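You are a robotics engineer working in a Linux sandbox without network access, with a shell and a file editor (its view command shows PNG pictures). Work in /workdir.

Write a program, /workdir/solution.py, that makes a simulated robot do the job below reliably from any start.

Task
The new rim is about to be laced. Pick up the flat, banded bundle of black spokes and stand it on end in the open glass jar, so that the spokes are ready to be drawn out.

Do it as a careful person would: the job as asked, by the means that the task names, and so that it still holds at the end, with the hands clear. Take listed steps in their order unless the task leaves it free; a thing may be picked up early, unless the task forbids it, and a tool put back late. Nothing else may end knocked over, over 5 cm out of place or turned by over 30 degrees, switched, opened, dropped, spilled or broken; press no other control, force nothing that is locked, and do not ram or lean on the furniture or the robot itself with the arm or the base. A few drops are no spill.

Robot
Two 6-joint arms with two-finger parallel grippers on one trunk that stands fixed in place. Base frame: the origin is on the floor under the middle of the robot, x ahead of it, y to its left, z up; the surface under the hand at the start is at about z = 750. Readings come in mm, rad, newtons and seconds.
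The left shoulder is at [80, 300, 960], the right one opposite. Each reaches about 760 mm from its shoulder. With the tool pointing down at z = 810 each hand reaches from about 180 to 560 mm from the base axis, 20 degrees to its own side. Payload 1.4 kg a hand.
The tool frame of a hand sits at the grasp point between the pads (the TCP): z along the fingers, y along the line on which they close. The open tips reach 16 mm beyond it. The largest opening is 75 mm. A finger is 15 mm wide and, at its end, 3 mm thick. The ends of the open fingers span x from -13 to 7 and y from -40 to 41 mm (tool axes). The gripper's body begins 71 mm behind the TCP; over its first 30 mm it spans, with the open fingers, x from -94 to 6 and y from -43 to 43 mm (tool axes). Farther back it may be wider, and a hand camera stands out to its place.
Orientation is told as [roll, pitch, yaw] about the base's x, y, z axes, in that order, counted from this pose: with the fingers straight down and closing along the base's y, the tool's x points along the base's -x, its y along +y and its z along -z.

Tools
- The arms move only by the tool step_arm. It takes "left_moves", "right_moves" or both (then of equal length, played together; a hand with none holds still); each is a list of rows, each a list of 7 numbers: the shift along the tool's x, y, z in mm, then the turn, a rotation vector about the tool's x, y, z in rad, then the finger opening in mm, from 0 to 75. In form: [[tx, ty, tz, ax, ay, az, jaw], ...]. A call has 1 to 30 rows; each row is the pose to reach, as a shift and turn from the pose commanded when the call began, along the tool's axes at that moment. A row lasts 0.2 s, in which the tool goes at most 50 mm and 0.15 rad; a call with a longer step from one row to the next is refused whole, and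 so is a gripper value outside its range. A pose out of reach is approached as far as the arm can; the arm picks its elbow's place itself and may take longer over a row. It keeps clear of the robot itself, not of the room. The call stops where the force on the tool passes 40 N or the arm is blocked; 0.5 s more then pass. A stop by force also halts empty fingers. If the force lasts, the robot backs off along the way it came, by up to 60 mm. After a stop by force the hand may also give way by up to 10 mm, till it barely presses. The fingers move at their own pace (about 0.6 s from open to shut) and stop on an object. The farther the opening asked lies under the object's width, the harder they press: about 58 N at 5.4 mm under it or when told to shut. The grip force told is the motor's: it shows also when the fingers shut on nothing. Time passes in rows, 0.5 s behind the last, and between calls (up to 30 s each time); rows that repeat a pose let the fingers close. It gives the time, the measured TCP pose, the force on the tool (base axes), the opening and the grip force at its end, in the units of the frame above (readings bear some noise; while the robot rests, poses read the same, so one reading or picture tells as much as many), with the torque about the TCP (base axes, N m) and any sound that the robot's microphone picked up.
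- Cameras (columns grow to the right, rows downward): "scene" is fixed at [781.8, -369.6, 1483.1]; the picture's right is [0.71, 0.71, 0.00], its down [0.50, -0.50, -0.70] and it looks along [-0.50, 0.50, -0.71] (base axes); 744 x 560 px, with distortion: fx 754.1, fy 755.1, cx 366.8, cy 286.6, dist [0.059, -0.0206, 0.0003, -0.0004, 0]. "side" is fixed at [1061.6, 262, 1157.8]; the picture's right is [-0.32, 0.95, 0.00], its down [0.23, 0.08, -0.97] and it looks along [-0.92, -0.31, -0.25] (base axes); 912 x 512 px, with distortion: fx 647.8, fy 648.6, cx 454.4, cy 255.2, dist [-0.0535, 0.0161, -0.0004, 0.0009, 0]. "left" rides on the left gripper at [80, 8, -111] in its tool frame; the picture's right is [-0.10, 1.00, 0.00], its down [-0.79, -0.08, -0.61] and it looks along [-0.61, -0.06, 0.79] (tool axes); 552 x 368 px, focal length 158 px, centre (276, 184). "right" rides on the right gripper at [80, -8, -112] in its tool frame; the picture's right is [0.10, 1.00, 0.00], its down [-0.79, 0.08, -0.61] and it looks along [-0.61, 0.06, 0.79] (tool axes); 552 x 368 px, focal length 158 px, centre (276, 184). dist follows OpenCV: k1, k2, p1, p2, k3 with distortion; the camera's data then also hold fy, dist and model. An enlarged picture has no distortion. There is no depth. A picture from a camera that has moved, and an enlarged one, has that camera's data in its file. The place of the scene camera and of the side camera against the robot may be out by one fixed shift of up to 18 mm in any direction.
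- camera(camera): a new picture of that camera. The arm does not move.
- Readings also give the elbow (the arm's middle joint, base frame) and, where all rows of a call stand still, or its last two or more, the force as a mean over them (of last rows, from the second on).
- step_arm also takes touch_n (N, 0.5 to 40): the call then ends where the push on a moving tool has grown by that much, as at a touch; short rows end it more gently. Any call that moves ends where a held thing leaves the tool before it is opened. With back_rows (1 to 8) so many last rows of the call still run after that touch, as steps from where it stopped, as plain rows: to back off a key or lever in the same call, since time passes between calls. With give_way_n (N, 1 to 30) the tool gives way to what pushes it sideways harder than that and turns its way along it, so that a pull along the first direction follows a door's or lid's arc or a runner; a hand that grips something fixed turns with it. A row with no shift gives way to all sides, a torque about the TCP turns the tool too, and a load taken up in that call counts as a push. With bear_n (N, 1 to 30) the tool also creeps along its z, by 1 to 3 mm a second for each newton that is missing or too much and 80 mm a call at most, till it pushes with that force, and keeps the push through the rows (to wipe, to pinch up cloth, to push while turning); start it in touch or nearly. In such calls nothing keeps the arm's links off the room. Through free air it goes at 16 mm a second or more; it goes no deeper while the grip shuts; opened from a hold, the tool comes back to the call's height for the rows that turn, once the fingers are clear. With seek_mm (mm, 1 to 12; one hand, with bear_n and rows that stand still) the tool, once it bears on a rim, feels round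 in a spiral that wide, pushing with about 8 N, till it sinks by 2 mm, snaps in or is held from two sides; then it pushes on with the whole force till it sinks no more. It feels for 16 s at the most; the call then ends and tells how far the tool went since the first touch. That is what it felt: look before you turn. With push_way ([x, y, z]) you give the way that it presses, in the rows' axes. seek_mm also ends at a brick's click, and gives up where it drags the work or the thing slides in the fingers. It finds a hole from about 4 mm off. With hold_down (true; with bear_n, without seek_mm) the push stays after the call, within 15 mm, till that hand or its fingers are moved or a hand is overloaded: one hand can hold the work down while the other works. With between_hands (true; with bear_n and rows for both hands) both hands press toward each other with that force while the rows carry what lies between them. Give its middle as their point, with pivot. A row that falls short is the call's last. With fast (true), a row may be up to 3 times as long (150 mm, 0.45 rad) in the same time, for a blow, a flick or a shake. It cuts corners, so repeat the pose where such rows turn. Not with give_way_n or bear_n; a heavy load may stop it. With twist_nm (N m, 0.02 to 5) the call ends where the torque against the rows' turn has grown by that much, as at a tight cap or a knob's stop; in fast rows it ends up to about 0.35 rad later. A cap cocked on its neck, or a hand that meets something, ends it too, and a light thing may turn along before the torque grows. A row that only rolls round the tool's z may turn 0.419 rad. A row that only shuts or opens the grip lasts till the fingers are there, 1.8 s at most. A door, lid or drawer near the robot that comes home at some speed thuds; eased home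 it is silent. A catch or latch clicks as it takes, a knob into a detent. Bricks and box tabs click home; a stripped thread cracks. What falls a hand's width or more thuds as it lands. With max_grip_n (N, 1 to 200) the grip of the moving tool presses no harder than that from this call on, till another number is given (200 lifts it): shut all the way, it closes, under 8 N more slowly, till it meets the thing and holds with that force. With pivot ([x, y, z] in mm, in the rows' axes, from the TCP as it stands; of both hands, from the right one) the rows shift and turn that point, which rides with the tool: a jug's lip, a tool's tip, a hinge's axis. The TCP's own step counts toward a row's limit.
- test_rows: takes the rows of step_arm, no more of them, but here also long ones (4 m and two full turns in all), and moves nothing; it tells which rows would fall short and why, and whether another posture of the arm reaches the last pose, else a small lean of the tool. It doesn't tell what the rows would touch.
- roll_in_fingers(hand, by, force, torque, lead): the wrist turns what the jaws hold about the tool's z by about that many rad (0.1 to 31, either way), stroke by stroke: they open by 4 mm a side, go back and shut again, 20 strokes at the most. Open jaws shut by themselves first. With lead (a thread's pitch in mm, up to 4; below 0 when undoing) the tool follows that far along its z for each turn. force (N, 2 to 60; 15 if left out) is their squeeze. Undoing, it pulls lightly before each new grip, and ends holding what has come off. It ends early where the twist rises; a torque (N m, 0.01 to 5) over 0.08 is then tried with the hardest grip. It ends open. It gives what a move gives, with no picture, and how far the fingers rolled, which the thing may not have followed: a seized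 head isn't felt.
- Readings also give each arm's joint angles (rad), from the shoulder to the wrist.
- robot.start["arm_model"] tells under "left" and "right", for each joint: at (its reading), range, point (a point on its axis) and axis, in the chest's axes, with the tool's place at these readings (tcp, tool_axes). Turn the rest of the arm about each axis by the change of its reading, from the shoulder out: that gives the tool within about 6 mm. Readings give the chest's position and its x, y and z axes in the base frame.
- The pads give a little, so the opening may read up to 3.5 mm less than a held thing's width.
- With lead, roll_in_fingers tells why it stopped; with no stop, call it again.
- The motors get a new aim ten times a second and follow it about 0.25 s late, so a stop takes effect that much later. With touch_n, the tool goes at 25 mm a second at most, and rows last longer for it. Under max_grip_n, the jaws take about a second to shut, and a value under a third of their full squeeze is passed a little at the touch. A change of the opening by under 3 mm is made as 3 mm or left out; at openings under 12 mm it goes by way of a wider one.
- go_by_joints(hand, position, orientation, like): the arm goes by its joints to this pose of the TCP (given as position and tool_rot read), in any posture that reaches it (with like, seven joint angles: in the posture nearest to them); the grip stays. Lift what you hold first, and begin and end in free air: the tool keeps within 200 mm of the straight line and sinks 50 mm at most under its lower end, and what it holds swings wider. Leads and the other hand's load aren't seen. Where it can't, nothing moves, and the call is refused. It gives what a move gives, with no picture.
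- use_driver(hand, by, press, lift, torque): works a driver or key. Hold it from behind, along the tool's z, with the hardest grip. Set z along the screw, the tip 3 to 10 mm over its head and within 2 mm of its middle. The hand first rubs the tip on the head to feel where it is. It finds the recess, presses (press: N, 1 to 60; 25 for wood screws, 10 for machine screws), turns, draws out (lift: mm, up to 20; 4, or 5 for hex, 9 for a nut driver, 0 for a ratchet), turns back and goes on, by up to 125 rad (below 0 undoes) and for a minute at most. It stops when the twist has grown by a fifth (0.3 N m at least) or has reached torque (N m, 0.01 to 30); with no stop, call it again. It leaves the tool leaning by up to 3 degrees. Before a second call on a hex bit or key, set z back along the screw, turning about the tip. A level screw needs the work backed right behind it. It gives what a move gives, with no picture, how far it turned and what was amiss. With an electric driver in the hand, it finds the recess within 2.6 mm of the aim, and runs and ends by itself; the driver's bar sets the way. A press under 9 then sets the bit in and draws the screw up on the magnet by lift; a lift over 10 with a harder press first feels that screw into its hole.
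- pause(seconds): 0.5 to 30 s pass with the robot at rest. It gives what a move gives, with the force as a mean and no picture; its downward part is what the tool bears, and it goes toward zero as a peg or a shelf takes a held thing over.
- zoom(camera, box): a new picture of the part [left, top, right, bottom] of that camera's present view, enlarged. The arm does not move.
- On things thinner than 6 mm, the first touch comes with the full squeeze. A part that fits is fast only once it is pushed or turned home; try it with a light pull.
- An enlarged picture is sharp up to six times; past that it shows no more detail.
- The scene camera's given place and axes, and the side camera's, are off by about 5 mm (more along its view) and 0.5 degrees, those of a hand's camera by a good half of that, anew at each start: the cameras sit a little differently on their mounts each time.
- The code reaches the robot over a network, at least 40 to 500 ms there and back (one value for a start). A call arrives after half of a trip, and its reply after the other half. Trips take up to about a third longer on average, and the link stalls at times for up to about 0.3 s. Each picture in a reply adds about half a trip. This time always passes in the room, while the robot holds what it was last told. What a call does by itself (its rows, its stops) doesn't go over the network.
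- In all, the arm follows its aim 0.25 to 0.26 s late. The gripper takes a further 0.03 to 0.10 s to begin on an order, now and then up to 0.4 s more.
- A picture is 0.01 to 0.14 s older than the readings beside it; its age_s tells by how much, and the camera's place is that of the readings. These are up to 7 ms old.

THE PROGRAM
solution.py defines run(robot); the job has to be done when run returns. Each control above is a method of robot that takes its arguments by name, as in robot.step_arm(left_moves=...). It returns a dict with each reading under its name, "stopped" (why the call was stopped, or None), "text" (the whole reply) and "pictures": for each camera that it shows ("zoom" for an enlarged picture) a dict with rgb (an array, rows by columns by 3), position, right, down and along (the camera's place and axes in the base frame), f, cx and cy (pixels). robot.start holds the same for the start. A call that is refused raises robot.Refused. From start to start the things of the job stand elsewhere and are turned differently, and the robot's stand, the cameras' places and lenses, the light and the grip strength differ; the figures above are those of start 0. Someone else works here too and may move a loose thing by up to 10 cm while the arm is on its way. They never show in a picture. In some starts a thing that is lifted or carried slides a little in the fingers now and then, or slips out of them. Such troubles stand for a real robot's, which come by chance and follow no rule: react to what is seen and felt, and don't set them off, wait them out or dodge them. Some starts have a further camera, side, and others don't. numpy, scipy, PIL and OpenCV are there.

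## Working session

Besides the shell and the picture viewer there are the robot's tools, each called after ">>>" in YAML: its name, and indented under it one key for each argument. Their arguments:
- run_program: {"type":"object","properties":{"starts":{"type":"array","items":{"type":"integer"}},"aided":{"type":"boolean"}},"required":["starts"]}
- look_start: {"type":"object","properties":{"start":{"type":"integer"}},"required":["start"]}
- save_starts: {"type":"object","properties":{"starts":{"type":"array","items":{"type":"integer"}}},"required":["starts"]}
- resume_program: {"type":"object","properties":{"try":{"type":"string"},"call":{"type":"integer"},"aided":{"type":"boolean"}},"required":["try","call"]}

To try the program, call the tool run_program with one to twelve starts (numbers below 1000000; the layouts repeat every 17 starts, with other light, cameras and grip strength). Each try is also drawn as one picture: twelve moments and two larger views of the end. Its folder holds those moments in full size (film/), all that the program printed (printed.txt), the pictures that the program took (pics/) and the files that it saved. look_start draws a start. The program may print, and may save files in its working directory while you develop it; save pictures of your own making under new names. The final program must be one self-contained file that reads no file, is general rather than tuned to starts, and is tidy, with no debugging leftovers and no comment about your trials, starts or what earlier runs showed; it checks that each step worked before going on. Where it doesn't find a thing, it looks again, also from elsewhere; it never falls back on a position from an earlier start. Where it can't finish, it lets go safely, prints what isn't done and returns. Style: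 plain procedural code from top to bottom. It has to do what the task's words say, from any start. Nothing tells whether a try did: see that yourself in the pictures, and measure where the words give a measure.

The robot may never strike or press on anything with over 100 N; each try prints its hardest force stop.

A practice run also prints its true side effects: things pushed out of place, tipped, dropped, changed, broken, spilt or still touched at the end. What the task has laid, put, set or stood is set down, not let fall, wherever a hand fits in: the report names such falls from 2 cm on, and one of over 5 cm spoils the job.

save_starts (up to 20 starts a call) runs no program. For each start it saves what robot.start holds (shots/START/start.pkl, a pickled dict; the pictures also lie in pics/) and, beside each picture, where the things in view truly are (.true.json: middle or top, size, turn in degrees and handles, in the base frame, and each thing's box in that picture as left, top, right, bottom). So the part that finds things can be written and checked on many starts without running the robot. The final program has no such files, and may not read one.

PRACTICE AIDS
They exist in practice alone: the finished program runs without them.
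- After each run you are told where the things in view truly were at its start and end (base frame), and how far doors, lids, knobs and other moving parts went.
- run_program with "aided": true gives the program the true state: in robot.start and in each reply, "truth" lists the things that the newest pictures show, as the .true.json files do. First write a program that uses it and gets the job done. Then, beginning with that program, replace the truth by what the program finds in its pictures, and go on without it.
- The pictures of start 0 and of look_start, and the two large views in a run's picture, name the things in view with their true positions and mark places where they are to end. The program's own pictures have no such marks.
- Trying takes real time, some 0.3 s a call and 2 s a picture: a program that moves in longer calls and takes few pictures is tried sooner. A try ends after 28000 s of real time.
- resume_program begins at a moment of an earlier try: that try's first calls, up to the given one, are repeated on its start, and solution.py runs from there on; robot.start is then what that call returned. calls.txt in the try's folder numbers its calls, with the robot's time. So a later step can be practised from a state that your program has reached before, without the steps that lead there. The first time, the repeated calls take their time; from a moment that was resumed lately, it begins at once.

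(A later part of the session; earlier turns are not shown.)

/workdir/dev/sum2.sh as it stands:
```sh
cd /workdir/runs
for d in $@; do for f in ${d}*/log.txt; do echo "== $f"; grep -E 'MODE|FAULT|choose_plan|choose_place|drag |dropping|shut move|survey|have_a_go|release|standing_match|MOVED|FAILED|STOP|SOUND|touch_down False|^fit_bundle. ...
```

>>> run_program:
  starts: [36,39,43,68,35,42,47,38]
  aided: true

```text
start 36: the program ran to its end; ended at 228 s after 125 calls; force stops 0; side effects: none; picture: runs/019_start36/film.png
truly, at the start (base frame, mm): bundle of spokes middle [455.0, -70.0, 752.0], turned 119.0 degrees; glass jar middle [600.0, 50.0, 801.0], turned -90.0 degrees; spanner middle [635.0, -350.0, 754.0], turned -78.0 degrees; spoke 3 anticlockwise of the valve hole middle [721.0, 308.0, 842.0], turned to -0.0 degrees (shut 0.0, open 25.0); spoke 5 anticlockwise of the valve hole middle [724.0, 292.0, 842.0], turned to 0.0 degrees (shut 0.0, open 25.0); spoke 4 anticlockwise of the valve hole middle [728.0, 318.0, 867.0], turned to -0.0 degrees (shut 0.0, open 25.0); spoke 2 anticlockwise of the valve hole middle [727.0, 333.0, 862.0], turned to -0.0 degrees (shut 0.0, open 25.0); spoke 1 anticlockwise of the valve hole middle [733.0, 369.0, 825.0], turned to -0.0 degrees (shut 0.0, open 25.0); spoke 27 anticlockwise of the valve hole middle [743.0, 382.0, 822.0], turned to -0.0 degrees (shut 0.0, open 25.0); spoke 6 anticlockwise of the valve hole middle [756.0, 259.0, 867.0], turned to -0.0 degrees (shut 0.0, open 25.0); axle nut middle [740.0, -285.0, 754.0], turned -90.0 degrees; spoke 28 anticlockwise of the valve hole middle [753.0, 390.0, 846.0], turned to -0.0 degrees (shut 0.0, open 25.0); spoke 7 anticlockwise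 of the valve hole middle [765.0, 242.0, 842.0], turned to 0.0 degrees (shut 0.0, open 25.0); spoke 8 anticlockwise of the valve hole middle [768.0, 249.0, 868.0], turned to 0.0 degrees (shut 0.0, open 25.0); spoke 9 anticlockwise of the valve hole middle [778.0, 235.0, 836.0], turned to 0.0 degrees (shut 0.0, open 25.0); sprockets on the hub middle [799.0, 313.0, 786.0], turned to -0.0 degrees (shut 0.0, open 360.0)
truly, at the end (base frame, mm): bundle of spokes middle [622.0, 69.0, 828.0], turned 40.0 degrees; glass jar middle [600.0, 50.0, 801.0], turned -90.0 degrees; spanner middle [635.0, -350.0, 754.0], turned -78.0 degrees; spoke 2 anticlockwise of the valve hole middle [727.0, 333.0, 862.0], turned to -0.0 degrees (shut 0.0, open 25.0); spoke 4 anticlockwise of the valve hole middle [728.0, 318.0, 867.0], turned to -0.0 degrees (shut 0.0, open 25.0); spoke 3 anticlockwise of the valve hole middle [721.0, 308.0, 842.0], turned to -0.0 degrees (shut 0.0, open 25.0); spoke 1 anticlockwise of the valve hole middle [733.0, 369.0, 825.0], turned to -0.0 degrees (shut 0.0, open 25.0); spoke 5 anticlockwise of the valve hole middle [724.0, 292.0, 842.0], turned to 0.0 degrees (shut 0.0, open 25.0); spoke 27 anticlockwise of the valve hole middle [743.0, 382.0, 822.0], turned to -0.0 degrees (shut 0.0, open 25.0); spoke 28 anticlockwise of the valve hole middle [753.0, 390.0, 846.0], turned to -0.0 degrees (shut 0.0, open 25.0); spoke 26 anticlockwise of the valve hole middle [764.0, 398.0, 838.0], turned to -0.0 degrees (shut 0.0, open 25.0)
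truly, parts that move: spoke 3 anticlockwise of the valve hole turns from 0 (shut) to 25 (open) degrees: -0 at the start, -0 to -0 on the way, -0 at the end; spoke 5 anticlockwise of the valve hole turns from 0 (shut) to 25 (open) degrees: 0 at the start, 0 to 0 on the way, 0 at the end; spoke 4 anticlockwise of the valve hole turns from 0 (shut) to 25 (open) degrees: -0 at the start, -0 to -0 on the way, -0 at the end; spoke 2 anticlockwise of the valve hole turns from 0 (shut) to 25 (open) degrees: -0 at the start, -0 to -0 on the way, -0 at the end; spoke 1 anticlockwise of the valve hole turns from 0 (shut) to 25 (open) degrees: -0 at the start, -0 to -0 on the way, -0 at the end; spoke 27 anticlockwise of the valve hole turns from 0 (shut) to 25 (open) degrees: -0 at the start, -0 to -0 on the way, -0 at the end; spoke 6 anticlockwise of the valve hole turns from 0 (shut) to 25 (open) degrees: -0 at the start, -0 to -0 on the way, -0 at the end; spoke 28 anticlockwise of the valve hole turns from 0 (shut) to 25 (open) degrees: -0 at the start, -0 to -0 on the way, -0 at the end
MODE drop:look:0.5
The bundle stands in the jar.

start 39: the program ran to its end; ended at 201 s after 123 calls; force stops 0; side effects: none; picture: runs/019_start39/film.png
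truly, at the start (base frame, mm): bundle of spokes middle [418.0, -110.0, 752.0], turned 89.0 degrees; glass jar middle [600.0, 100.0, 801.0], turned -90.0 degrees; spoke nipple middle [663.0, 340.0, 876.0], turned 37.0 degrees; spoke nipple middle [658.0, 374.0, 870.0], turned 27.0 degrees; spanner middle [635.0, -300.0, 754.0], turned -78.0 degrees; spoke nipple middle [675.0, 306.0, 878.0], turned 32.0 degrees; spoke nipple middle [661.0, 409.0, 863.0], turned 42.0 degrees; spoke nipple middle [694.0, 276.0, 878.0], turned 31.0 degrees; spoke nipple middle [672.0, 442.0, 853.0], turned 23.0 degrees; spoke nipple middle [718.0, 250.0, 875.0], turned 34.0 degrees; spoke 3 anticlockwise of the valve hole middle [721.0, 358.0, 842.0], turned to -0.0 degrees (shut 0.0, open 25.0); spoke 5 anticlockwise of the valve hole middle [724.0, 342.0, 842.0], turned to 0.0 degrees (shut 0.0, open 25.0); spoke 4 anticlockwise of the valve hole middle [728.0, 368.0, 867.0], turned to -0.0 degrees (shut 0.0, open 25.0); spoke nipple middle [689.0, 471.0, 843.0], turned 46.0 degrees; spoke 2 anticlockwise of the valve hole middle [727.0, 383.0, 862.0], turned to -0.0 degrees (shut 0.0, open 25.0); spoke nipple middle [748.0, 231.0, 870.0], turned 22.0 degrees
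truly, at the end (base frame, mm): bundle of spokes middle [595.0, 100.0, 815.0], turned 155.0 degrees; glass jar middle [600.0, 98.0, 801.0], turned -86.0 degrees; spoke nipple middle [658.0, 374.0, 870.0], turned 27.0 degrees; spoke nipple middle [661.0, 409.0, 863.0], turned 42.0 degrees; spoke nipple middle [663.0, 340.0, 876.0], turned 37.0 degrees; spoke nipple middle [672.0, 442.0, 853.0], turned 23.0 degrees; spoke nipple middle [675.0, 306.0, 878.0], turned 32.0 degrees; spanner middle [635.0, -300.0, 754.0], turned -78.0 degrees; spoke nipple middle [689.0, 471.0, 843.0], turned 46.0 degrees; kitchen scale tare button middle [644.0, -575.0, 769.0], slid to -0.0 (shut 0.0, open 2.0); spoke nipple middle [694.0, 276.0, 878.0], turned 31.0 degrees; spoke nipple middle [712.0, 495.0, 831.0], turned 22.0 degrees; spoke 2 anticlockwise of the valve hole middle [727.0, 383.0, 862.0], turned to -0.0 degrees (shut 0.0, open 25.0); spoke 3 anticlockwise of the valve hole middle [721.0, 358.0, 842.0], turned to -0.0 degrees (shut 0.0, open 25.0); spoke 4 anticlockwise of the valve hole middle [728.0, 368.0, 867.0], turned to -0.0 degrees (shut 0.0, open 25.0); spoke 5 anticlockwise of the valve hole middle [724.0, 342.0, 842.0], turned to 0.0 degrees (shut 0.0, open 25.0)
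truly, parts that move: spoke 3 anticlockwise of the valve hole turns from 0 (shut) to 25 (open) degrees: -0 at the start, -0 to -0 on the way, -0 at the end; spoke 5 anticlockwise of the valve hole turns from 0 (shut) to 25 (open) degrees: 0 at the start, 0 to 0 on the way, 0 at the end; spoke 4 anticlockwise of the valve hole turns from 0 (shut) to 25 (open) degrees: -0 at the start, -0 to -0 on the way, -0 at the end; spoke 2 anticlockwise of the valve hole turns from 0 (shut) to 25 (open) degrees: -0 at the start, -0 to -0 on the way, -0 at the end; spoke 6 anticlockwise of the valve hole turns from 0 (shut) to 25 (open) degrees: -0 at the start, -0 to -0 on the way, -0 at the end; kitchen scale tare button slides from 0 (shut) to 2 (open) mm: -0 at the start, -0 to -0 on the way, -0 at the end; spoke 1 anticlockwise of the valve hole turns from 0 (shut) to 25 (open) degrees: -0 at the start, -0 to -0 on the way, -0 at the end; spoke 8 anticlockwise of the valve hole turns from 0 (shut) to 25 (open) degrees: 0 at the start, 0 to 0 on the way, 0 at the end
MODE drop:look:1.0
The bundle stands in the jar.

start 43: the program ran to its end; ended at 276 s after 126 calls; force stops 0; side effects: none; picture: runs/019_start43/film.png
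truly, at the start (base frame, mm): bundle of spokes middle [445.0, -123.0, 752.0], turned 120.0 degrees; glass jar middle [529.0, 44.0, 801.0], turned -105.0 degrees; spoke nipple middle [708.0, 324.0, 870.0], turned 27.0 degrees; spoke nipple middle [713.0, 290.0, 876.0], turned 37.0 degrees; spoke nipple middle [711.0, 359.0, 863.0], turned 42.0 degrees; spanner middle [685.0, -350.0, 754.0], turned -78.0 degrees; spoke nipple middle [725.0, 256.0, 878.0], turned 32.0 degrees; spoke nipple middle [744.0, 226.0, 878.0], turned 31.0 degrees; spoke 3 anticlockwise of the valve hole middle [771.0, 308.0, 842.0], turned to -0.0 degrees (shut 0.0, open 25.0); spoke 5 anticlockwise of the valve hole middle [774.0, 292.0, 842.0], turned to 0.0 degrees (shut 0.0, open 25.0); spoke 4 anticlockwise of the valve hole middle [778.0, 318.0, 867.0], turned to -0.0 degrees (shut 0.0, open 25.0); spoke 2 anticlockwise of the valve hole middle [777.0, 333.0, 862.0], turned to -0.0 degrees (shut 0.0, open 25.0); spoke 1 anticlockwise of the valve hole middle [783.0, 369.0, 825.0], turned to -0.0 degrees (shut 0.0, open 25.0); spoke 27 anticlockwise of the valve hole middle [793.0, 382.0, 822.0], turned to -0.0 degrees (shut 0.0, open 25.0); spoke 6 anticlockwise of the valve hole middle [806.0, 259.0, 867.0], turned to -0.0 degrees (shut 0.0, open 25.0); spoke 7 anticlockwise of the valve hole middle [815.0, 242.0, 842.0], turned to 0.0 degrees (shut 0.0, open 25.0)
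truly, at the end (base frame, mm): bundle of spokes middle [560.0, 29.0, 828.0], turned -28.0 degrees; glass jar middle [534.0, 42.0, 801.0], turned -107.0 degrees; spoke nipple middle [711.0, 359.0, 863.0], turned 42.0 degrees; spoke nipple middle [708.0, 324.0, 870.0], turned 27.0 degrees; spanner middle [685.0, -350.0, 754.0], turned -78.0 degrees; spoke nipple middle [713.0, 290.0, 876.0], turned 37.0 degrees; spoke nipple middle [725.0, 256.0, 878.0], turned 32.0 degrees
truly, parts that move: spoke 3 anticlockwise of the valve hole turns from 0 (shut) to 25 (open) degrees: -0 at the start, -0 to -0 on the way, -0 at the end; spoke 5 anticlockwise of the valve hole turns from 0 (shut) to 25 (open) degrees: 0 at the start, 0 to 0 on the way, 0 at the end; spoke 4 anticlockwise of the valve hole turns from 0 (shut) to 25 (open) degrees: -0 at the start, -0 to -0 on the way, -0 at the end; spoke 2 anticlockwise of the valve hole turns from 0 (shut) to 25 (open) degrees: -0 at the start, -0 to -0 on the way, -0 at the end; spoke 1 anticlockwise of the valve hole turns from 0 (shut) to 25 (open) degrees: -0 at the start, -0 to -0 on the way, -0 at the end; spoke 27 anticlockwise of the valve hole turns from 0 (shut) to 25 (open) degrees: -0 at the start, -0 to -0 on the way, -0 at the end; spoke 6 anticlockwise of the valve hole turns from 0 (shut) to 25 (open) degrees: -0 at the start, -0 to -0 on the way, -0 at the end; spoke 7 anticlockwise of the valve hole turns from 0 (shut) to 25 (open) degrees: 0 at the start, 0 to 0 on the way, 0 at the end
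MODE drop:mouth:0.5
The bundle stands in the jar.

start 68: the program ran to its end; ended at 192 s after 89 calls; force stops 0; side effects: none; picture: runs/019_start68/film.png
truly, at the start (base frame, mm): bundle of spokes middle [442.0, 21.0, 752.0], turned 80.0 degrees; glass jar middle [537.0, 8.0, 801.0], turned 74.0 degrees; spoke nipple middle [658.0, 374.0, 870.0], turned 27.0 degrees; spanner middle [635.0, -300.0, 754.0], turned -78.0 degrees; spoke nipple middle [661.0, 409.0, 863.0], turned 42.0 degrees; spoke 3 anticlockwise of the valve hole middle [721.0, 358.0, 842.0], turned to -0.0 degrees (shut 0.0, open 25.0); spoke 5 anticlockwise of the valve hole middle [724.0, 342.0, 842.0], turned to 0.0 degrees (shut 0.0, open 25.0); spoke 4 anticlockwise of the valve hole middle [728.0, 368.0, 867.0], turned to -0.0 degrees (shut 0.0, open 25.0); spoke 2 anticlockwise of the valve hole middle [727.0, 383.0, 862.0], turned to -0.0 degrees (shut 0.0, open 25.0); spoke 6 anticlockwise of the valve hole middle [756.0, 309.0, 867.0], turned to -0.0 degrees (shut 0.0, open 25.0); spoke 1 anticlockwise of the valve hole middle [733.0, 419.0, 825.0], turned to -0.0 degrees (shut 0.0, open 25.0); spoke 8 anticlockwise of the valve hole middle [768.0, 299.0, 868.0], turned to 0.0 degrees (shut 0.0, open 25.0); axle nut middle [740.0, -235.0, 754.0], turned -90.0 degrees; spoke 27 anticlockwise of the valve hole middle [743.0, 432.0, 822.0], turned to -0.0 degrees (shut 0.0, open 25.0); spoke 9 anticlockwise of the valve hole middle [778.0, 285.0, 836.0], turned to 0.0 degrees (shut 0.0, open 25.0); kitchen scale tare button middle [644.0, -575.0, 769.0], slid to -0.0 (shut 0.0, open 2.0)
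truly, at the end (base frame, mm): bundle of spokes middle [561.0, -9.0, 828.0], turned -33.0 degrees; glass jar middle [537.0, 8.0, 801.0], turned 73.0 degrees; spoke nipple middle [658.0, 374.0, 870.0], turned 27.0 degrees; spoke nipple middle [661.0, 409.0, 863.0], turned 42.0 degrees; spanner middle [635.0, -300.0, 754.0], turned -78.0 degrees; spoke 2 anticlockwise of the valve hole middle [727.0, 383.0, 862.0], turned to -0.0 degrees (shut 0.0, open 25.0); spoke 4 anticlockwise of the valve hole middle [728.0, 368.0, 867.0], turned to -0.0 degrees (shut 0.0, open 25.0); spoke 5 anticlockwise of the valve hole middle [724.0, 342.0, 842.0], turned to 0.0 degrees (shut 0.0, open 25.0); spoke 1 anticlockwise of the valve hole middle [733.0, 419.0, 825.0], turned to -0.0 degrees (shut 0.0, open 25.0); spoke 27 anticlockwise of the valve hole middle [743.0, 432.0, 822.0], turned to -0.0 degrees (shut 0.0, open 25.0); spoke 6 anticlockwise of the valve hole middle [756.0, 309.0, 867.0], turned to -0.0 degrees (shut 0.0, open 25.0); spoke 26 anticlockwise of the valve hole middle [764.0, 448.0, 838.0], turned to -0.0 degrees (shut 0.0, open 25.0); kitchen scale middle [730.0, -520.0, 759.0], turned -90.0 degrees
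truly, parts that move: spoke 3 anticlockwise of the valve hole turns from 0 (shut) to 25 (open) degrees: -0 at the start, -0 to -0 on the way, -0 at the end; spoke 5 anticlockwise of the valve hole turns from 0 (shut) to 25 (open) degrees: 0 at the start, 0 to 0 on the way, 0 at the end; spoke 4 anticlockwise of the valve hole turns from 0 (shut) to 25 (open) degrees: -0 at the start, -0 to -0 on the way, -0 at the end; spoke 2 anticlockwise of the valve hole turns from 0 (shut) to 25 (open) degrees: -0 at the start, -0 to -0 on the way, -0 at the end; spoke 6 anticlockwise of the valve hole turns from 0 (shut) to 25 (open) degrees: -0 at the start, -0 to -0 on the way, -0 at the end; spoke 1 anticlockwise of the valve hole turns from 0 (shut) to 25 (open) degrees: -0 at the start, -0 to -0 on the way, -0 at the end; spoke 8 anticlockwise of the valve hole turns from 0 (shut) to 25 (open) degrees: 0 at the start, 0 to 0 on the way, 0 at the end; spoke 27 anticlockwise of the valve hole turns from 0 (shut) to 25 (open) degrees: -0 at the start, -0 to -0 on the way, -0 at the end
MODE drop:carry:0.5
The bundle stands in the jar.

start 35: the program ran to its end; ended at 180 s after 87 calls; force stops 0; side effects: none; picture: runs/019_start35/film.png
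truly, at the start (base frame, mm): bundle of spokes middle [515.0, -112.0, 752.0], turned -55.0 degrees; glass jar middle [475.0, 109.0, 801.0], turned -42.0 degrees; spoke nipple middle [663.0, 340.0, 876.0], turned 37.0 degrees; spoke nipple middle [658.0, 374.0, 870.0], turned 27.0 degrees; spanner middle [635.0, -300.0, 754.0], turned -78.0 degrees; spoke nipple middle [675.0, 306.0, 878.0], turned 32.0 degrees; spoke nipple middle [661.0, 409.0, 863.0], turned 42.0 degrees; spoke nipple middle [694.0, 276.0, 878.0], turned 31.0 degrees; spoke nipple middle [672.0, 442.0, 853.0], turned 23.0 degrees; spoke nipple middle [718.0, 250.0, 875.0], turned 34.0 degrees; spoke 3 anticlockwise of the valve hole middle [721.0, 358.0, 842.0], turned to -0.0 degrees (shut 0.0, open 25.0); spoke 5 anticlockwise of the valve hole middle [724.0, 342.0, 842.0], turned to 0.0 degrees (shut 0.0, open 25.0); spoke 4 anticlockwise of the valve hole middle [728.0, 368.0, 867.0], turned to -0.0 degrees (shut 0.0, open 25.0); spoke 2 anticlockwise of the valve hole middle [727.0, 383.0, 862.0], turned to -0.0 degrees (shut 0.0, open 25.0); spoke nipple middle [748.0, 231.0, 870.0], turned 22.0 degrees; spoke 6 anticlockwise of the valve hole middle [756.0, 309.0, 867.0], turned to -0.0 degrees (shut 0.0, open 25.0)
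truly, at the end (base frame, mm): bundle of spokes middle [494.0, 131.0, 828.0], turned 48.0 degrees; glass jar middle [475.0, 109.0, 801.0], turned -42.0 degrees; spoke nipple middle [658.0, 374.0, 870.0], turned 27.0 degrees; spoke nipple middle [661.0, 409.0, 863.0], turned 42.0 degrees; spoke nipple middle [663.0, 340.0, 876.0], turned 37.0 degrees; spoke nipple middle [672.0, 442.0, 853.0], turned 23.0 degrees; spoke nipple middle [675.0, 306.0, 878.0], turned 32.0 degrees; spanner middle [635.0, -300.0, 754.0], turned -78.0 degrees; spoke nipple middle [694.0, 276.0, 878.0], turned 31.0 degrees; kitchen scale tare button middle [644.0, -575.0, 769.0], slid to -0.0 (shut 0.0, open 2.0); spoke nipple middle [712.0, 495.0, 831.0], turned 22.0 degrees; spoke 2 anticlockwise of the valve hole middle [727.0, 383.0, 862.0], turned to -0.0 degrees (shut 0.0, open 25.0); spoke 3 anticlockwise of the valve hole middle [721.0, 358.0, 842.0], turned to -0.0 degrees (shut 0.0, open 25.0); spoke 4 anticlockwise of the valve hole middle [728.0, 368.0, 867.0], turned to -0.0 degrees (shut 0.0, open 25.0); spoke 5 anticlockwise of the valve hole middle [724.0, 342.0, 842.0], turned to 0.0 degrees (shut 0.0, open 25.0); spoke 1 anticlockwise of the valve hole middle [733.0, 419.0, 825.0], turned to -0.0 degrees (shut 0.0, open 25.0)
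truly, parts that move: spoke 3 anticlockwise of the valve hole turns from 0 (shut) to 25 (open) degrees: -0 at the start, -0 to -0 on the way, -0 at the end; spoke 5 anticlockwise of the valve hole turns from 0 (shut) to 25 (open) degrees: 0 at the start, 0 to 0 on the way, 0 at the end; spoke 4 anticlockwise of the valve hole turns from 0 (shut) to 25 (open) degrees: -0 at the start, -0 to -0 on the way, -0 at the end; spoke 2 anticlockwise of the valve hole turns from 0 (shut) to 25 (open) degrees: -0 at the start, -0 to -0 on the way, -0 at the end; spoke 6 anticlockwise of the valve hole turns from 0 (shut) to 25 (open) degrees: -0 at the start, -0 to -0 on the way, -0 at the end; spoke 1 anticlockwise of the valve hole turns from 0 (shut) to 25 (open) degrees: -0 at the start, -0 to -0 on the way, -0 at the end; kitchen scale tare button slides from 0 (shut) to 2 (open) mm: -0 at the start, -0 to -0 on the way, -0 at the end; spoke 8 anticlockwise of the valve hole turns from 0 (shut) to 25 (open) degrees: 0 at the start, 0 to 0 on the way, 0 at the end
MODE drop:lay:0.6
The bundle stands in the jar.

start 42: the program ran to its end; ended at 171 s after 88 calls; force stops 0; side effects: none; picture: runs/019_start42/film.png
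truly, at the start (base frame, mm): bundle of spokes middle [414.0, 17.0, 752.0], turned 112.0 degrees; glass jar middle [573.0, 92.0, 801.0], turned -92.0 degrees; spanner middle [635.0, -250.0, 754.0], turned -78.0 degrees; spoke 5 anticlockwise of the valve hole middle [724.0, 392.0, 842.0], turned to 0.0 degrees (shut 0.0, open 25.0); spoke 3 anticlockwise of the valve hole middle [721.0, 408.0, 842.0], turned to -0.0 degrees (shut 0.0, open 25.0); spoke 4 anticlockwise of the valve hole middle [728.0, 418.0, 867.0], turned to -0.0 degrees (shut 0.0, open 25.0); spoke 2 anticlockwise of the valve hole middle [727.0, 433.0, 862.0], turned to -0.0 degrees (shut 0.0, open 25.0); spoke 6 anticlockwise of the valve hole middle [756.0, 359.0, 867.0], turned to -0.0 degrees (shut 0.0, open 25.0); spoke 7 anticlockwise of the valve hole middle [765.0, 342.0, 842.0], turned to 0.0 degrees (shut 0.0, open 25.0); spoke 8 anticlockwise of the valve hole middle [768.0, 349.0, 868.0], turned to 0.0 degrees (shut 0.0, open 25.0); spoke 1 anticlockwise of the valve hole middle [733.0, 469.0, 825.0], turned to -0.0 degrees (shut 0.0, open 25.0); spoke nipple middle [780.0, 268.0, 863.0], turned 40.0 degrees; spoke 9 anticlockwise of the valve hole middle [778.0, 335.0, 836.0], turned to 0.0 degrees (shut 0.0, open 25.0); axle nut middle [740.0, -185.0, 754.0], turned -90.0 degrees; kitchen scale middle [730.0, -470.0, 759.0], turned -90.0 degrees; spoke 27 anticlockwise of the valve hole middle [743.0, 482.0, 822.0], turned to -0.0 degrees (shut 0.0, open 25.0)
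truly, at the end (base frame, mm): bundle of spokes middle [576.0, 94.0, 815.0], turned 27.0 degrees; glass jar middle [572.0, 92.0, 801.0], turned -93.0 degrees; spanner middle [635.0, -250.0, 754.0], turned -78.0 degrees; spoke 3 anticlockwise of the valve hole middle [721.0, 408.0, 842.0], turned to -0.0 degrees (shut 0.0, open 25.0); spoke 4 anticlockwise of the valve hole middle [728.0, 418.0, 867.0], turned to -0.0 degrees (shut 0.0, open 25.0); spoke 2 anticlockwise of the valve hole middle [727.0, 433.0, 862.0], turned to -0.0 degrees (shut 0.0, open 25.0); spoke 5 anticlockwise of the valve hole middle [724.0, 392.0, 842.0], turned to 0.0 degrees (shut 0.0, open 25.0); spoke 1 anticlockwise of the valve hole middle [733.0, 469.0, 825.0], turned to -0.0 degrees (shut 0.0, open 25.0); spoke 27 anticlockwise of the valve hole middle [743.0, 482.0, 822.0], turned to -0.0 degrees (shut 0.0, open 25.0); spoke 6 anticlockwise of the valve hole middle [756.0, 359.0, 867.0], turned to -0.0 degrees (shut 0.0, open 25.0); kitchen scale middle [730.0, -470.0, 759.0], turned -90.0 degrees; spoke 28 anticlockwise of the valve hole middle [753.0, 490.0, 846.0], turned to -0.0 degrees (shut 0.0, open 25.0); spoke 8 anticlockwise of the valve hole middle [768.0, 349.0, 868.0], turned to 0.0 degrees (shut 0.0, open 25.0); spoke 7 anticlockwise of the valve hole middle [765.0, 342.0, 842.0], turned to 0.0 degrees (shut 0.0, open 25.0); spoke 26 anticlockwise of the valve hole middle [764.0, 498.0, 838.0], turned to -0.0 degrees (shut 0.0, open 25.0)
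truly, parts that move: spoke 5 anticlockwise of the valve hole turns from 0 (shut) to 25 (open) degrees: 0 at the start, 0 to 0 on the way, 0 at the end; spoke 3 anticlockwise of the valve hole turns from 0 (shut) to 25 (open) degrees: -0 at the start, -0 to -0 on the way, -0 at the end; spoke 4 anticlockwise of the valve hole turns from 0 (shut) to 25 (open) degrees: -0 at the start, -0 to -0 on the way, -0 at the end; spoke 2 anticlockwise of the valve hole turns from 0 (shut) to 25 (open) degrees: -0 at the start, -0 to -0 on the way, -0 at the end; spoke 6 anticlockwise of the valve hole turns from 0 (shut) to 25 (open) degrees: -0 at the start, -0 to -0 on the way, -0 at the end; spoke 7 anticlockwise of the valve hole turns from 0 (shut) to 25 (open) degrees: 0 at the start, 0 to 0 on the way, 0 at the end; spoke 8 anticlockwise of the valve hole turns from 0 (shut) to 25 (open) degrees: 0 at the start, 0 to 0 on the way, 0 at the end; spoke 1 anticlockwise of the valve hole turns from 0 (shut) to 25 (open) degrees: -0 at the start, -0 to -0 on the way, -0 at the end
MODE drop:h60:0.5
The bundle stands in the jar.

start 47: the program ran to its end; ended at 302 s after 143 calls; force stops 0; side effects: none; picture: runs/019_start47/film.png
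truly, at the start (base frame, mm): bundle of spokes middle [403.0, -68.0, 752.0], turned 43.0 degrees; glass jar middle [550.0, 100.0, 801.0], turned -90.0 degrees; spoke nipple middle [625.0, 306.0, 878.0], turned 32.0 degrees; spanner middle [585.0, -300.0, 754.0], turned -78.0 degrees; spoke nipple middle [644.0, 276.0, 878.0], turned 31.0 degrees; spoke nipple middle [668.0, 250.0, 875.0], turned 34.0 degrees; spoke 3 anticlockwise of the valve hole middle [671.0, 358.0, 842.0], turned to -0.0 degrees (shut 0.0, open 25.0); spoke 5 anticlockwise of the valve hole middle [674.0, 342.0, 842.0], turned to 0.0 degrees (shut 0.0, open 25.0); spoke 4 anticlockwise of the valve hole middle [678.0, 368.0, 867.0], turned to -0.0 degrees (shut 0.0, open 25.0); spoke 2 anticlockwise of the valve hole middle [677.0, 383.0, 862.0], turned to -0.0 degrees (shut 0.0, open 25.0); spoke 6 anticlockwise of the valve hole middle [706.0, 309.0, 867.0], turned to -0.0 degrees (shut 0.0, open 25.0); spoke 1 anticlockwise of the valve hole middle [683.0, 419.0, 825.0], turned to -0.0 degrees (shut 0.0, open 25.0); spoke 7 anticlockwise of the valve hole middle [715.0, 292.0, 842.0], turned to 0.0 degrees (shut 0.0, open 25.0); spoke 8 anticlockwise of the valve hole middle [718.0, 299.0, 868.0], turned to 0.0 degrees (shut 0.0, open 25.0); axle nut middle [690.0, -235.0, 754.0], turned -90.0 degrees; spoke 27 anticlockwise of the valve hole middle [693.0, 432.0, 822.0], turned to -0.0 degrees (shut 0.0, open 25.0)
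truly, at the end (base frame, mm): bundle of spokes middle [571.0, 120.0, 828.0], turned 44.0 degrees; glass jar middle [550.0, 100.0, 801.0], turned -90.0 degrees; spoke nipple middle [625.0, 306.0, 878.0], turned 32.0 degrees; spanner middle [585.0, -300.0, 754.0], turned -78.0 degrees; spoke nipple middle [644.0, 276.0, 878.0], turned 31.0 degrees; kitchen scale tare button middle [594.0, -575.0, 769.0], slid to -0.0 (shut 0.0, open 2.0); spoke 2 anticlockwise of the valve hole middle [677.0, 383.0, 862.0], turned to -0.0 degrees (shut 0.0, open 25.0); spoke 3 anticlockwise of the valve hole middle [671.0, 358.0, 842.0], turned to -0.0 degrees (shut 0.0, open 25.0); spoke 4 anticlockwise of the valve hole middle [678.0, 368.0, 867.0], turned to -0.0 degrees (shut 0.0, open 25.0); spoke 5 anticlockwise of the valve hole middle [674.0, 342.0, 842.0], turned to 0.0 degrees (shut 0.0, open 25.0); spoke 1 anticlockwise of the valve hole middle [683.0, 419.0, 825.0], turned to -0.0 degrees (shut 0.0, open 25.0); spoke 27 anticlockwise of the valve hole middle [693.0, 432.0, 822.0], turned to -0.0 degrees (shut 0.0, open 25.0); spoke nipple middle [668.0, 250.0, 875.0], turned 34.0 degrees; spoke 28 anticlockwise of the valve hole middle [703.0, 440.0, 846.0], turned to -0.0 degrees (shut 0.0, open 25.0); spoke 6 anticlockwise of the valve hole middle [706.0, 309.0, 867.0], turned to -0.0 degrees (shut 0.0, open 25.0); spoke 26 anticlockwise of the valve hole middle [714.0, 448.0, 838.0], turned to -0.0 degrees (shut 0.0, open 25.0)
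truly, parts that move: spoke 3 anticlockwise of the valve hole turns from 0 (shut) to 25 (open) degrees: -0 at the start, -0 to -0 on the way, -0 at the end; spoke 5 anticlockwise of the valve hole turns from 0 (shut) to 25 (open) degrees: 0 at the start, 0 to 0 on the way, 0 at the end; spoke 4 anticlockwise of the valve hole turns from 0 (shut) to 25 (open) degrees: -0 at the start, -0 to -0 on the way, -0 at the end; spoke 2 anticlockwise of the valve hole turns from 0 (shut) to 25 (open) degrees: -0 at the start, -0 to -0 on the way, -0 at the end; spoke 6 anticlockwise of the valve hole turns from 0 (shut) to 25 (open) degrees: -0 at the start, -0 to -0 on the way, -0 at the end; spoke 1 anticlockwise of the valve hole turns from 0 (shut) to 25 (open) degrees: -0 at the start, -0 to -0 on the way, -0 at the end; spoke 7 anticlockwise of the valve hole turns from 0 (shut) to 25 (open) degrees: 0 at the start, 0 to 0 on the way, 0 at the end; spoke 8 anticlockwise of the valve hole turns from 0 (shut) to 25 (open) degrees: 0 at the start, 0 to 0 on the way, 0 at the end
MODE stop:h60
The bundle stands in the jar.

start 38: the program ran to its end; ended at 323 s after 125 calls; force stops 0; side effects: none; picture: runs/019_start38/film.png
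truly, at the start (base frame, mm): bundle of spokes middle [502.0, -139.0, 752.0], turned 81.0 degrees; glass jar middle [550.0, 100.0, 801.0], turned -90.0 degrees; spanner middle [585.0, -300.0, 754.0], turned -78.0 degrees; spoke nipple middle [644.0, 276.0, 878.0], turned 31.0 degrees; spoke 3 anticlockwise of the valve hole middle [671.0, 358.0, 842.0], turned to -0.0 degrees (shut 0.0, open 25.0); spoke 5 anticlockwise of the valve hole middle [674.0, 342.0, 842.0], turned to 0.0 degrees (shut 0.0, open 25.0); spoke 4 anticlockwise of the valve hole middle [678.0, 368.0, 867.0], turned to -0.0 degrees (shut 0.0, open 25.0); spoke 2 anticlockwise of the valve hole middle [677.0, 383.0, 862.0], turned to -0.0 degrees (shut 0.0, open 25.0); spoke 6 anticlockwise of the valve hole middle [706.0, 309.0, 867.0], turned to -0.0 degrees (shut 0.0, open 25.0); spoke 1 anticlockwise of the valve hole middle [683.0, 419.0, 825.0], turned to -0.0 degrees (shut 0.0, open 25.0); spoke 7 anticlockwise of the valve hole middle [715.0, 292.0, 842.0], turned to 0.0 degrees (shut 0.0, open 25.0); spoke 8 anticlockwise of the valve hole middle [718.0, 299.0, 868.0], turned to 0.0 degrees (shut 0.0, open 25.0); axle nut middle [690.0, -235.0, 754.0], turned -90.0 degrees; spoke 9 anticlockwise of the valve hole middle [728.0, 285.0, 836.0], turned to 0.0 degrees (shut 0.0, open 25.0); kitchen scale tare button middle [594.0, -575.0, 769.0], slid to -0.0 (shut 0.0, open 2.0); oily sprocket middle [725.0, -370.0, 751.0], turned -90.0 degrees
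truly, at the end (base frame, mm): bundle of spokes middle [573.0, 118.0, 828.0], turned 37.0 degrees; glass jar middle [550.0, 100.0, 801.0], turned -90.0 degrees; spanner middle [585.0, -300.0, 754.0], turned -78.0 degrees; kitchen scale tare button middle [594.0, -575.0, 769.0], slid to -0.0 (shut 0.0, open 2.0); spoke nipple middle [644.0, 276.0, 878.0], turned 31.0 degrees; spoke 2 anticlockwise of the valve hole middle [677.0, 383.0, 862.0], turned to -0.0 degrees (shut 0.0, open 25.0); spoke 3 anticlockwise of the valve hole middle [671.0, 358.0, 842.0], turned to -0.0 degrees (shut 0.0, open 25.0); spoke 4 anticlockwise of the valve hole middle [678.0, 368.0, 867.0], turned to -0.0 degrees (shut 0.0, open 25.0); spoke 5 anticlockwise of the valve hole middle [674.0, 342.0, 842.0], turned to 0.0 degrees (shut 0.0, open 25.0); spoke 1 anticlockwise of the valve hole middle [683.0, 419.0, 825.0], turned to -0.0 degrees (shut 0.0, open 25.0); spoke 27 anticlockwise of the valve hole middle [693.0, 432.0, 822.0], turned to -0.0 degrees (shut 0.0, open 25.0); spoke 28 anticlockwise of the valve hole middle [703.0, 440.0, 846.0], turned to -0.0 degrees (shut 0.0, open 25.0); spoke 6 anticlockwise of the valve hole middle [706.0, 309.0, 867.0], turned to -0.0 degrees (shut 0.0, open 25.0); spoke 26 anticlockwise of the valve hole middle [714.0, 448.0, 838.0], turned to -0.0 degrees (shut 0.0, open 25.0); kitchen scale middle [680.0, -520.0, 759.0], turned -90.0 degrees; spoke 8 anticlockwise of the valve hole middle [718.0, 299.0, 868.0], turned to 0.0 degrees (shut 0.0, open 25.0)
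truly, parts that move: spoke 3 anticlockwise of the valve hole turns from 0 (shut) to 25 (open) degrees: -0 at the start, -0 to -0 on the way, -0 at the end; spoke 5 anticlockwise of the valve hole turns from 0 (shut) to 25 (open) degrees: 0 at the start, 0 to 0 on the way, 0 at the end; spoke 4 anticlockwise of the valve hole turns from 0 (shut) to 25 (open) degrees: -0 at the start, -0 to -0 on the way, -0 at the end; spoke 2 anticlockwise of the valve hole turns from 0 (shut) to 25 (open) degrees: -0 at the start, -0 to -0 on the way, -0 at the end; spoke 6 anticlockwise of the valve hole turns from 0 (shut) to 25 (open) degrees: -0 at the start, -0 to -0 on the way, -0 at the end; spoke 1 anticlockwise of the valve hole turns from 0 (shut) to 25 (open) degrees: -0 at the start, -0 to -0 on the way, -0 at the end; spoke 7 anticlockwise of the valve hole turns from 0 (shut) to 25 (open) degrees: 0 at the start, 0 to 0 on the way, 0 at the end; spoke 8 anticlockwise of the valve hole turns from 0 (shut) to 25 (open) degrees: 0 at the start, 0 to 0 on the way, 0 at the end
MODE blind
The bundle stands in the jar.
```

```bash
cd /workdir/dev; sh sum2.sh 019_start36 019_start39 019_start43 019_start38 | cut -c1-135; sh sum2.sh 019_start68 019_start35 019_start42 019_start47 | grep -vE 'survey|standing_match scene 0.3|choose_place' | cut -c1-135
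```

```text
== 019_start36/log.txt
MODE drop:look:0.5
survey False [442. -75. 752.] [591.  46. 750.] t 4.2
choose_plan 1.00 right [ 52.   0. -11.] stand at[442. -75. 752.] yaw 120
FAULT drop:look:0.5
dropping at [464.  34. 964.]
travel_to FAILED
have_a_go the bundle could not be brought into the jar
standing_match scene 0.36 TRUE foot -135.7 122.4 -2.0 lean 57.3 -0.0 rim -34.7 jartilt 0
survey False [469. -23. 752.] [591.  46. 750.] t 63.4
choose_plan 0.81 right [-55.   0.  10.] turn at[469. -23. 752.] yaw 92
choose_place 0.97 [440. -28. 761.] 135
have_a_go the bundle could not be brought into the jar
standing_match scene 0.36 TRUE foot -23.7 168.1 -2.0 lean 57.3 0.0 rim 77.3 jartilt 0
survey False [434. -39. 752.] [591.  46. 750.] t 133.8
choose_plan 1.00 right [ 52.   0. -11.] stand at[434. -39. 752.] yaw 136
release BELIEF foot 17.9 -0.9 1.1 lean 5.8 0.2 rim 27.8  TRUE foot 20.6 -0.0 0.3 lean 5.0 -0.3 rim 29.2 jartilt 0
standing_match right 0.91 TRUE foot 21.3 0.4 0.4 lean 6.0 0.0 rim 31.6 jartilt 0
have_a_go None
== 019_start39/log.txt
MODE drop:look:1.0
survey False [ 414. -117.  752.] [596.  94. 750.] t 4.1
choose_plan 1.00 right [ 52.   0. -11.] stand at[ 414. -117.  752.] yaw 88
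FAULT drop:look:1.0
dropping at [482. 121. 968.]
travel_to FAILED
have_a_go the bundle could not be brought into the jar
standing_match scene 0.36 TRUE foot -46.1 113.5 -2.0 lean 57.3 -0.0 rim 54.9 jartilt 0
survey False [520. 184. 752.] [596.  94. 750.] t 61.8
choose_plan 0.82 left [29.  0.  0.] turn at[520. 184. 752.] yaw 56
choose_place 0.96 [447. 169. 749.] 58
have_a_go the bundle could not be brought into the jar
standing_match scene 0.36 TRUE foot -106.0 165.4 -2.0 lean 57.3 -0.0 rim -5.0 jartilt 0
survey False [441. 163. 752.] [596.  95. 750.] t 117.1
choose_plan 1.00 left [ 52.   0. -11.] stand at[441. 163. 752.] yaw 56
release BELIEF foot 21.9 0.3 4.3 lean 5.2 -0.1 rim 30.4  TRUE foot 22.7 -3.4 1.4 lean 5.9 0.9 rim 32.8 jartilt 1
standing_match left 0.47 TRUE foot -48.6 4.7 1.1 lean 33.5 -3.5 rim 8.6 jartilt 0
have_a_go the bundle could not be brought into the jar
standing_match scene 0.95 TRUE foot -48.6 4.7 1.1 lean 33.5 -3.5 rim 8.6 jartilt 0
survey True None [597.  93. 750.] t 196.9
have_a_go None
== 019_start43/log.txt
MODE drop:mouth:0.5
survey False [ 443. -130.  752.] [527.  40. 750.] t 4.6
choose_plan 1.00 right [ 52.   0. -11.] stand at[ 443. -130.  752.] yaw 120
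FAULT drop:mouth:0.5
dropping at [ 468.   95. 1019.]
   SOUND ['heard: thud']
travel_to FAILED
have_a_go the bundle could not be brought into the jar
standing_match scene 0.50 TRUE foot -15.7 158.3 -2.0 lean 36.7 -44.0 rim 49.0 jartilt 0
survey False [497. 140. 752.] [532.  38. 750.] t 89.8
choose_plan -0.08 left [-55.   0.  20.] turn at[497. 140. 752.] yaw -12
choose_place 0.82 [441. 164. 748.] 59
have_a_go the bundle could not be brought into the jar
standing_match scene 0.50 TRUE foot -74.0 122.9 -2.0 lean 53.6 20.4 rim 20.4 jartilt 0
survey False [440. 154. 752.] [532.  38. 750.] t 167.4
choose_plan 1.00 left [ 52.   0. -11.] stand at[440. 154. 752.] yaw 56
release BELIEF foot 19.8 -0.4 1.1 lean 5.5 -0.0 rim 29.2  TRUE foot 20.8 0.8 0.2 lean 4.0 -0.2 rim 27.7 jartilt 0
standing_match left 0.90 TRUE foot 20.0 0.9 0.6 lean 7.0 0.1 rim 32.0 jartilt 0
have_a_go None
== 019_start38/log.txt
MODE blind
survey False [ 519. -127.  752.] [550.  85. 745.] t 62.9
choose_plan 0.86 right [-55.   0.   0.] turn at[ 519. -127.  752.] yaw 84
choose_place 0.97 [ 462. -150.  749.] 113
have_a_go the bundle could not be brought into the jar
standing_match right 0.32 TRUE foot -287.5 160.2 -2.0 lean 57.3 0.0 rim -186.5 jartilt 0
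standing_match left 0.29 TRUE foot -287.5 160.2 -2.0 lean 57.3 0.0 rim -186.5 jartilt 0
survey False [ 473. -158.  752.] [547.  86. 747.] t 204.3
choose_plan 1.00 right [ 52.   0. -11.] stand at[ 473. -158.  752.] yaw 112
release BELIEF foot 17.2 0.7 0.4 lean 5.9 -0.2 rim 27.3  TRUE foot 19.2 0.0 0.3 lean 5.0 -0.3 rim 27.8 jartilt 0
standing_match right 0.91 TRUE foot 18.9 -0.3 0.7 lean 8.0 -0.3 rim 32.6 jartilt 0
have_a_go None
== 019_start68/log.txt
MODE drop:carry:0.5
choose_plan 0.30 left [ 52.   0. -11.] stand at[432.  18. 752.] yaw 80
FAULT drop:carry:0.5
dropping at [443.  72. 846.]
travel_to FAILED
have_a_go the bundle could not be brought into the jar
standing_match scene 0.43 TRUE foot -73.2 104.7 -2.0 lean 57.3 0.0 rim 27.8 jartilt 0
choose_plan 0.51 left [ 52.   0. -11.] stand at[425.  23. 752.] yaw 80
release BELIEF foot 19.6 0.2 2.0 lean 5.3 0.0 rim 28.6  TRUE foot 22.4 -1.2 0.3 lean 5.0 0.3 rim 31.0 jartilt 0
standing_match left 0.83 TRUE foot 22.9 -1.6 0.3 lean 5.0 -0.1 rim 31.5 jartilt 0
have_a_go None
== 019_start35/log.txt
MODE drop:lay:0.6
choose_plan 0.88 right [-55.   0.   0.] turn at[ 502. -117.  752.] yaw -56
FAULT drop:lay:0.6
dropping at [478. -67. 803.]
travel_to FAILED
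have_a_go the bundle could not be brought into the jar
choose_plan 1.00 right [ 52.   0. -11.] stand at[ 489. -123.  752.] yaw -64
release BELIEF foot 19.6 -0.3 3.3 lean 5.5 0.0 rim 28.8  TRUE foot 19.0 2.5 2.3 lean 5.0 0.3 rim 27.4 jartilt 0
standing_match right 0.93 TRUE foot 17.4 1.5 0.9 lean 9.0 0.5 rim 32.8 jartilt 0
have_a_go None
== 019_start42/log.txt
MODE drop:h60:0.5
choose_plan 0.88 right [-55.   0.   0.] turn at[417.  14. 752.] yaw 112
have_a_go the bundle could not be brought into the jar
choose_plan 1.00 right [ 52.   0. -11.] stand at[415.  14. 752.] yaw 140
FAULT drop:h60:0.5
dropping at [585.  88. 952.]
  shut move False t151 at[587.  90. 957.] lag[-0. -0.  2.] F[-1. -1.  1.] gap 0.0
standing_match right 0.38 TRUE foot -38.4 7.1 1.1 lean 33.1 -6.1 rim 18.2 jartilt 0
have_a_go the bundle could not be brought into the jar
standing_match scene 0.92 TRUE foot -38.4 7.1 1.1 lean 33.1 -6.1 rim 18.2 jartilt 0
have_a_go None
== 019_start47/log.txt
MODE stop:h60
choose_plan 0.88 right [-55.   0.   0.] turn at[385. -77. 752.] yaw 44
have_a_go the bundle could not be brought into the jar
choose_plan 1.00 right [ 52.   0. -11.] stand at[389. -70. 752.] yaw 116
FAULT stop:h60
have_a_go the bundle could not be brought into the jar
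choose_plan 1.00 right [ 52.   0. -11.] stand at[388. -77. 752.] yaw 116
release BELIEF foot 16.5 0.3 0.4 lean 5.9 -0.1 rim 26.6  TRUE foot 21.2 0.9 1.2 lean 3.9 -0.9 rim 27.9 jartilt 0
standing_match right 0.92 TRUE foot 20.0 0.9 0.6 lean 7.0 0.4 rim 31.9 jartilt 0
have_a_go None
```

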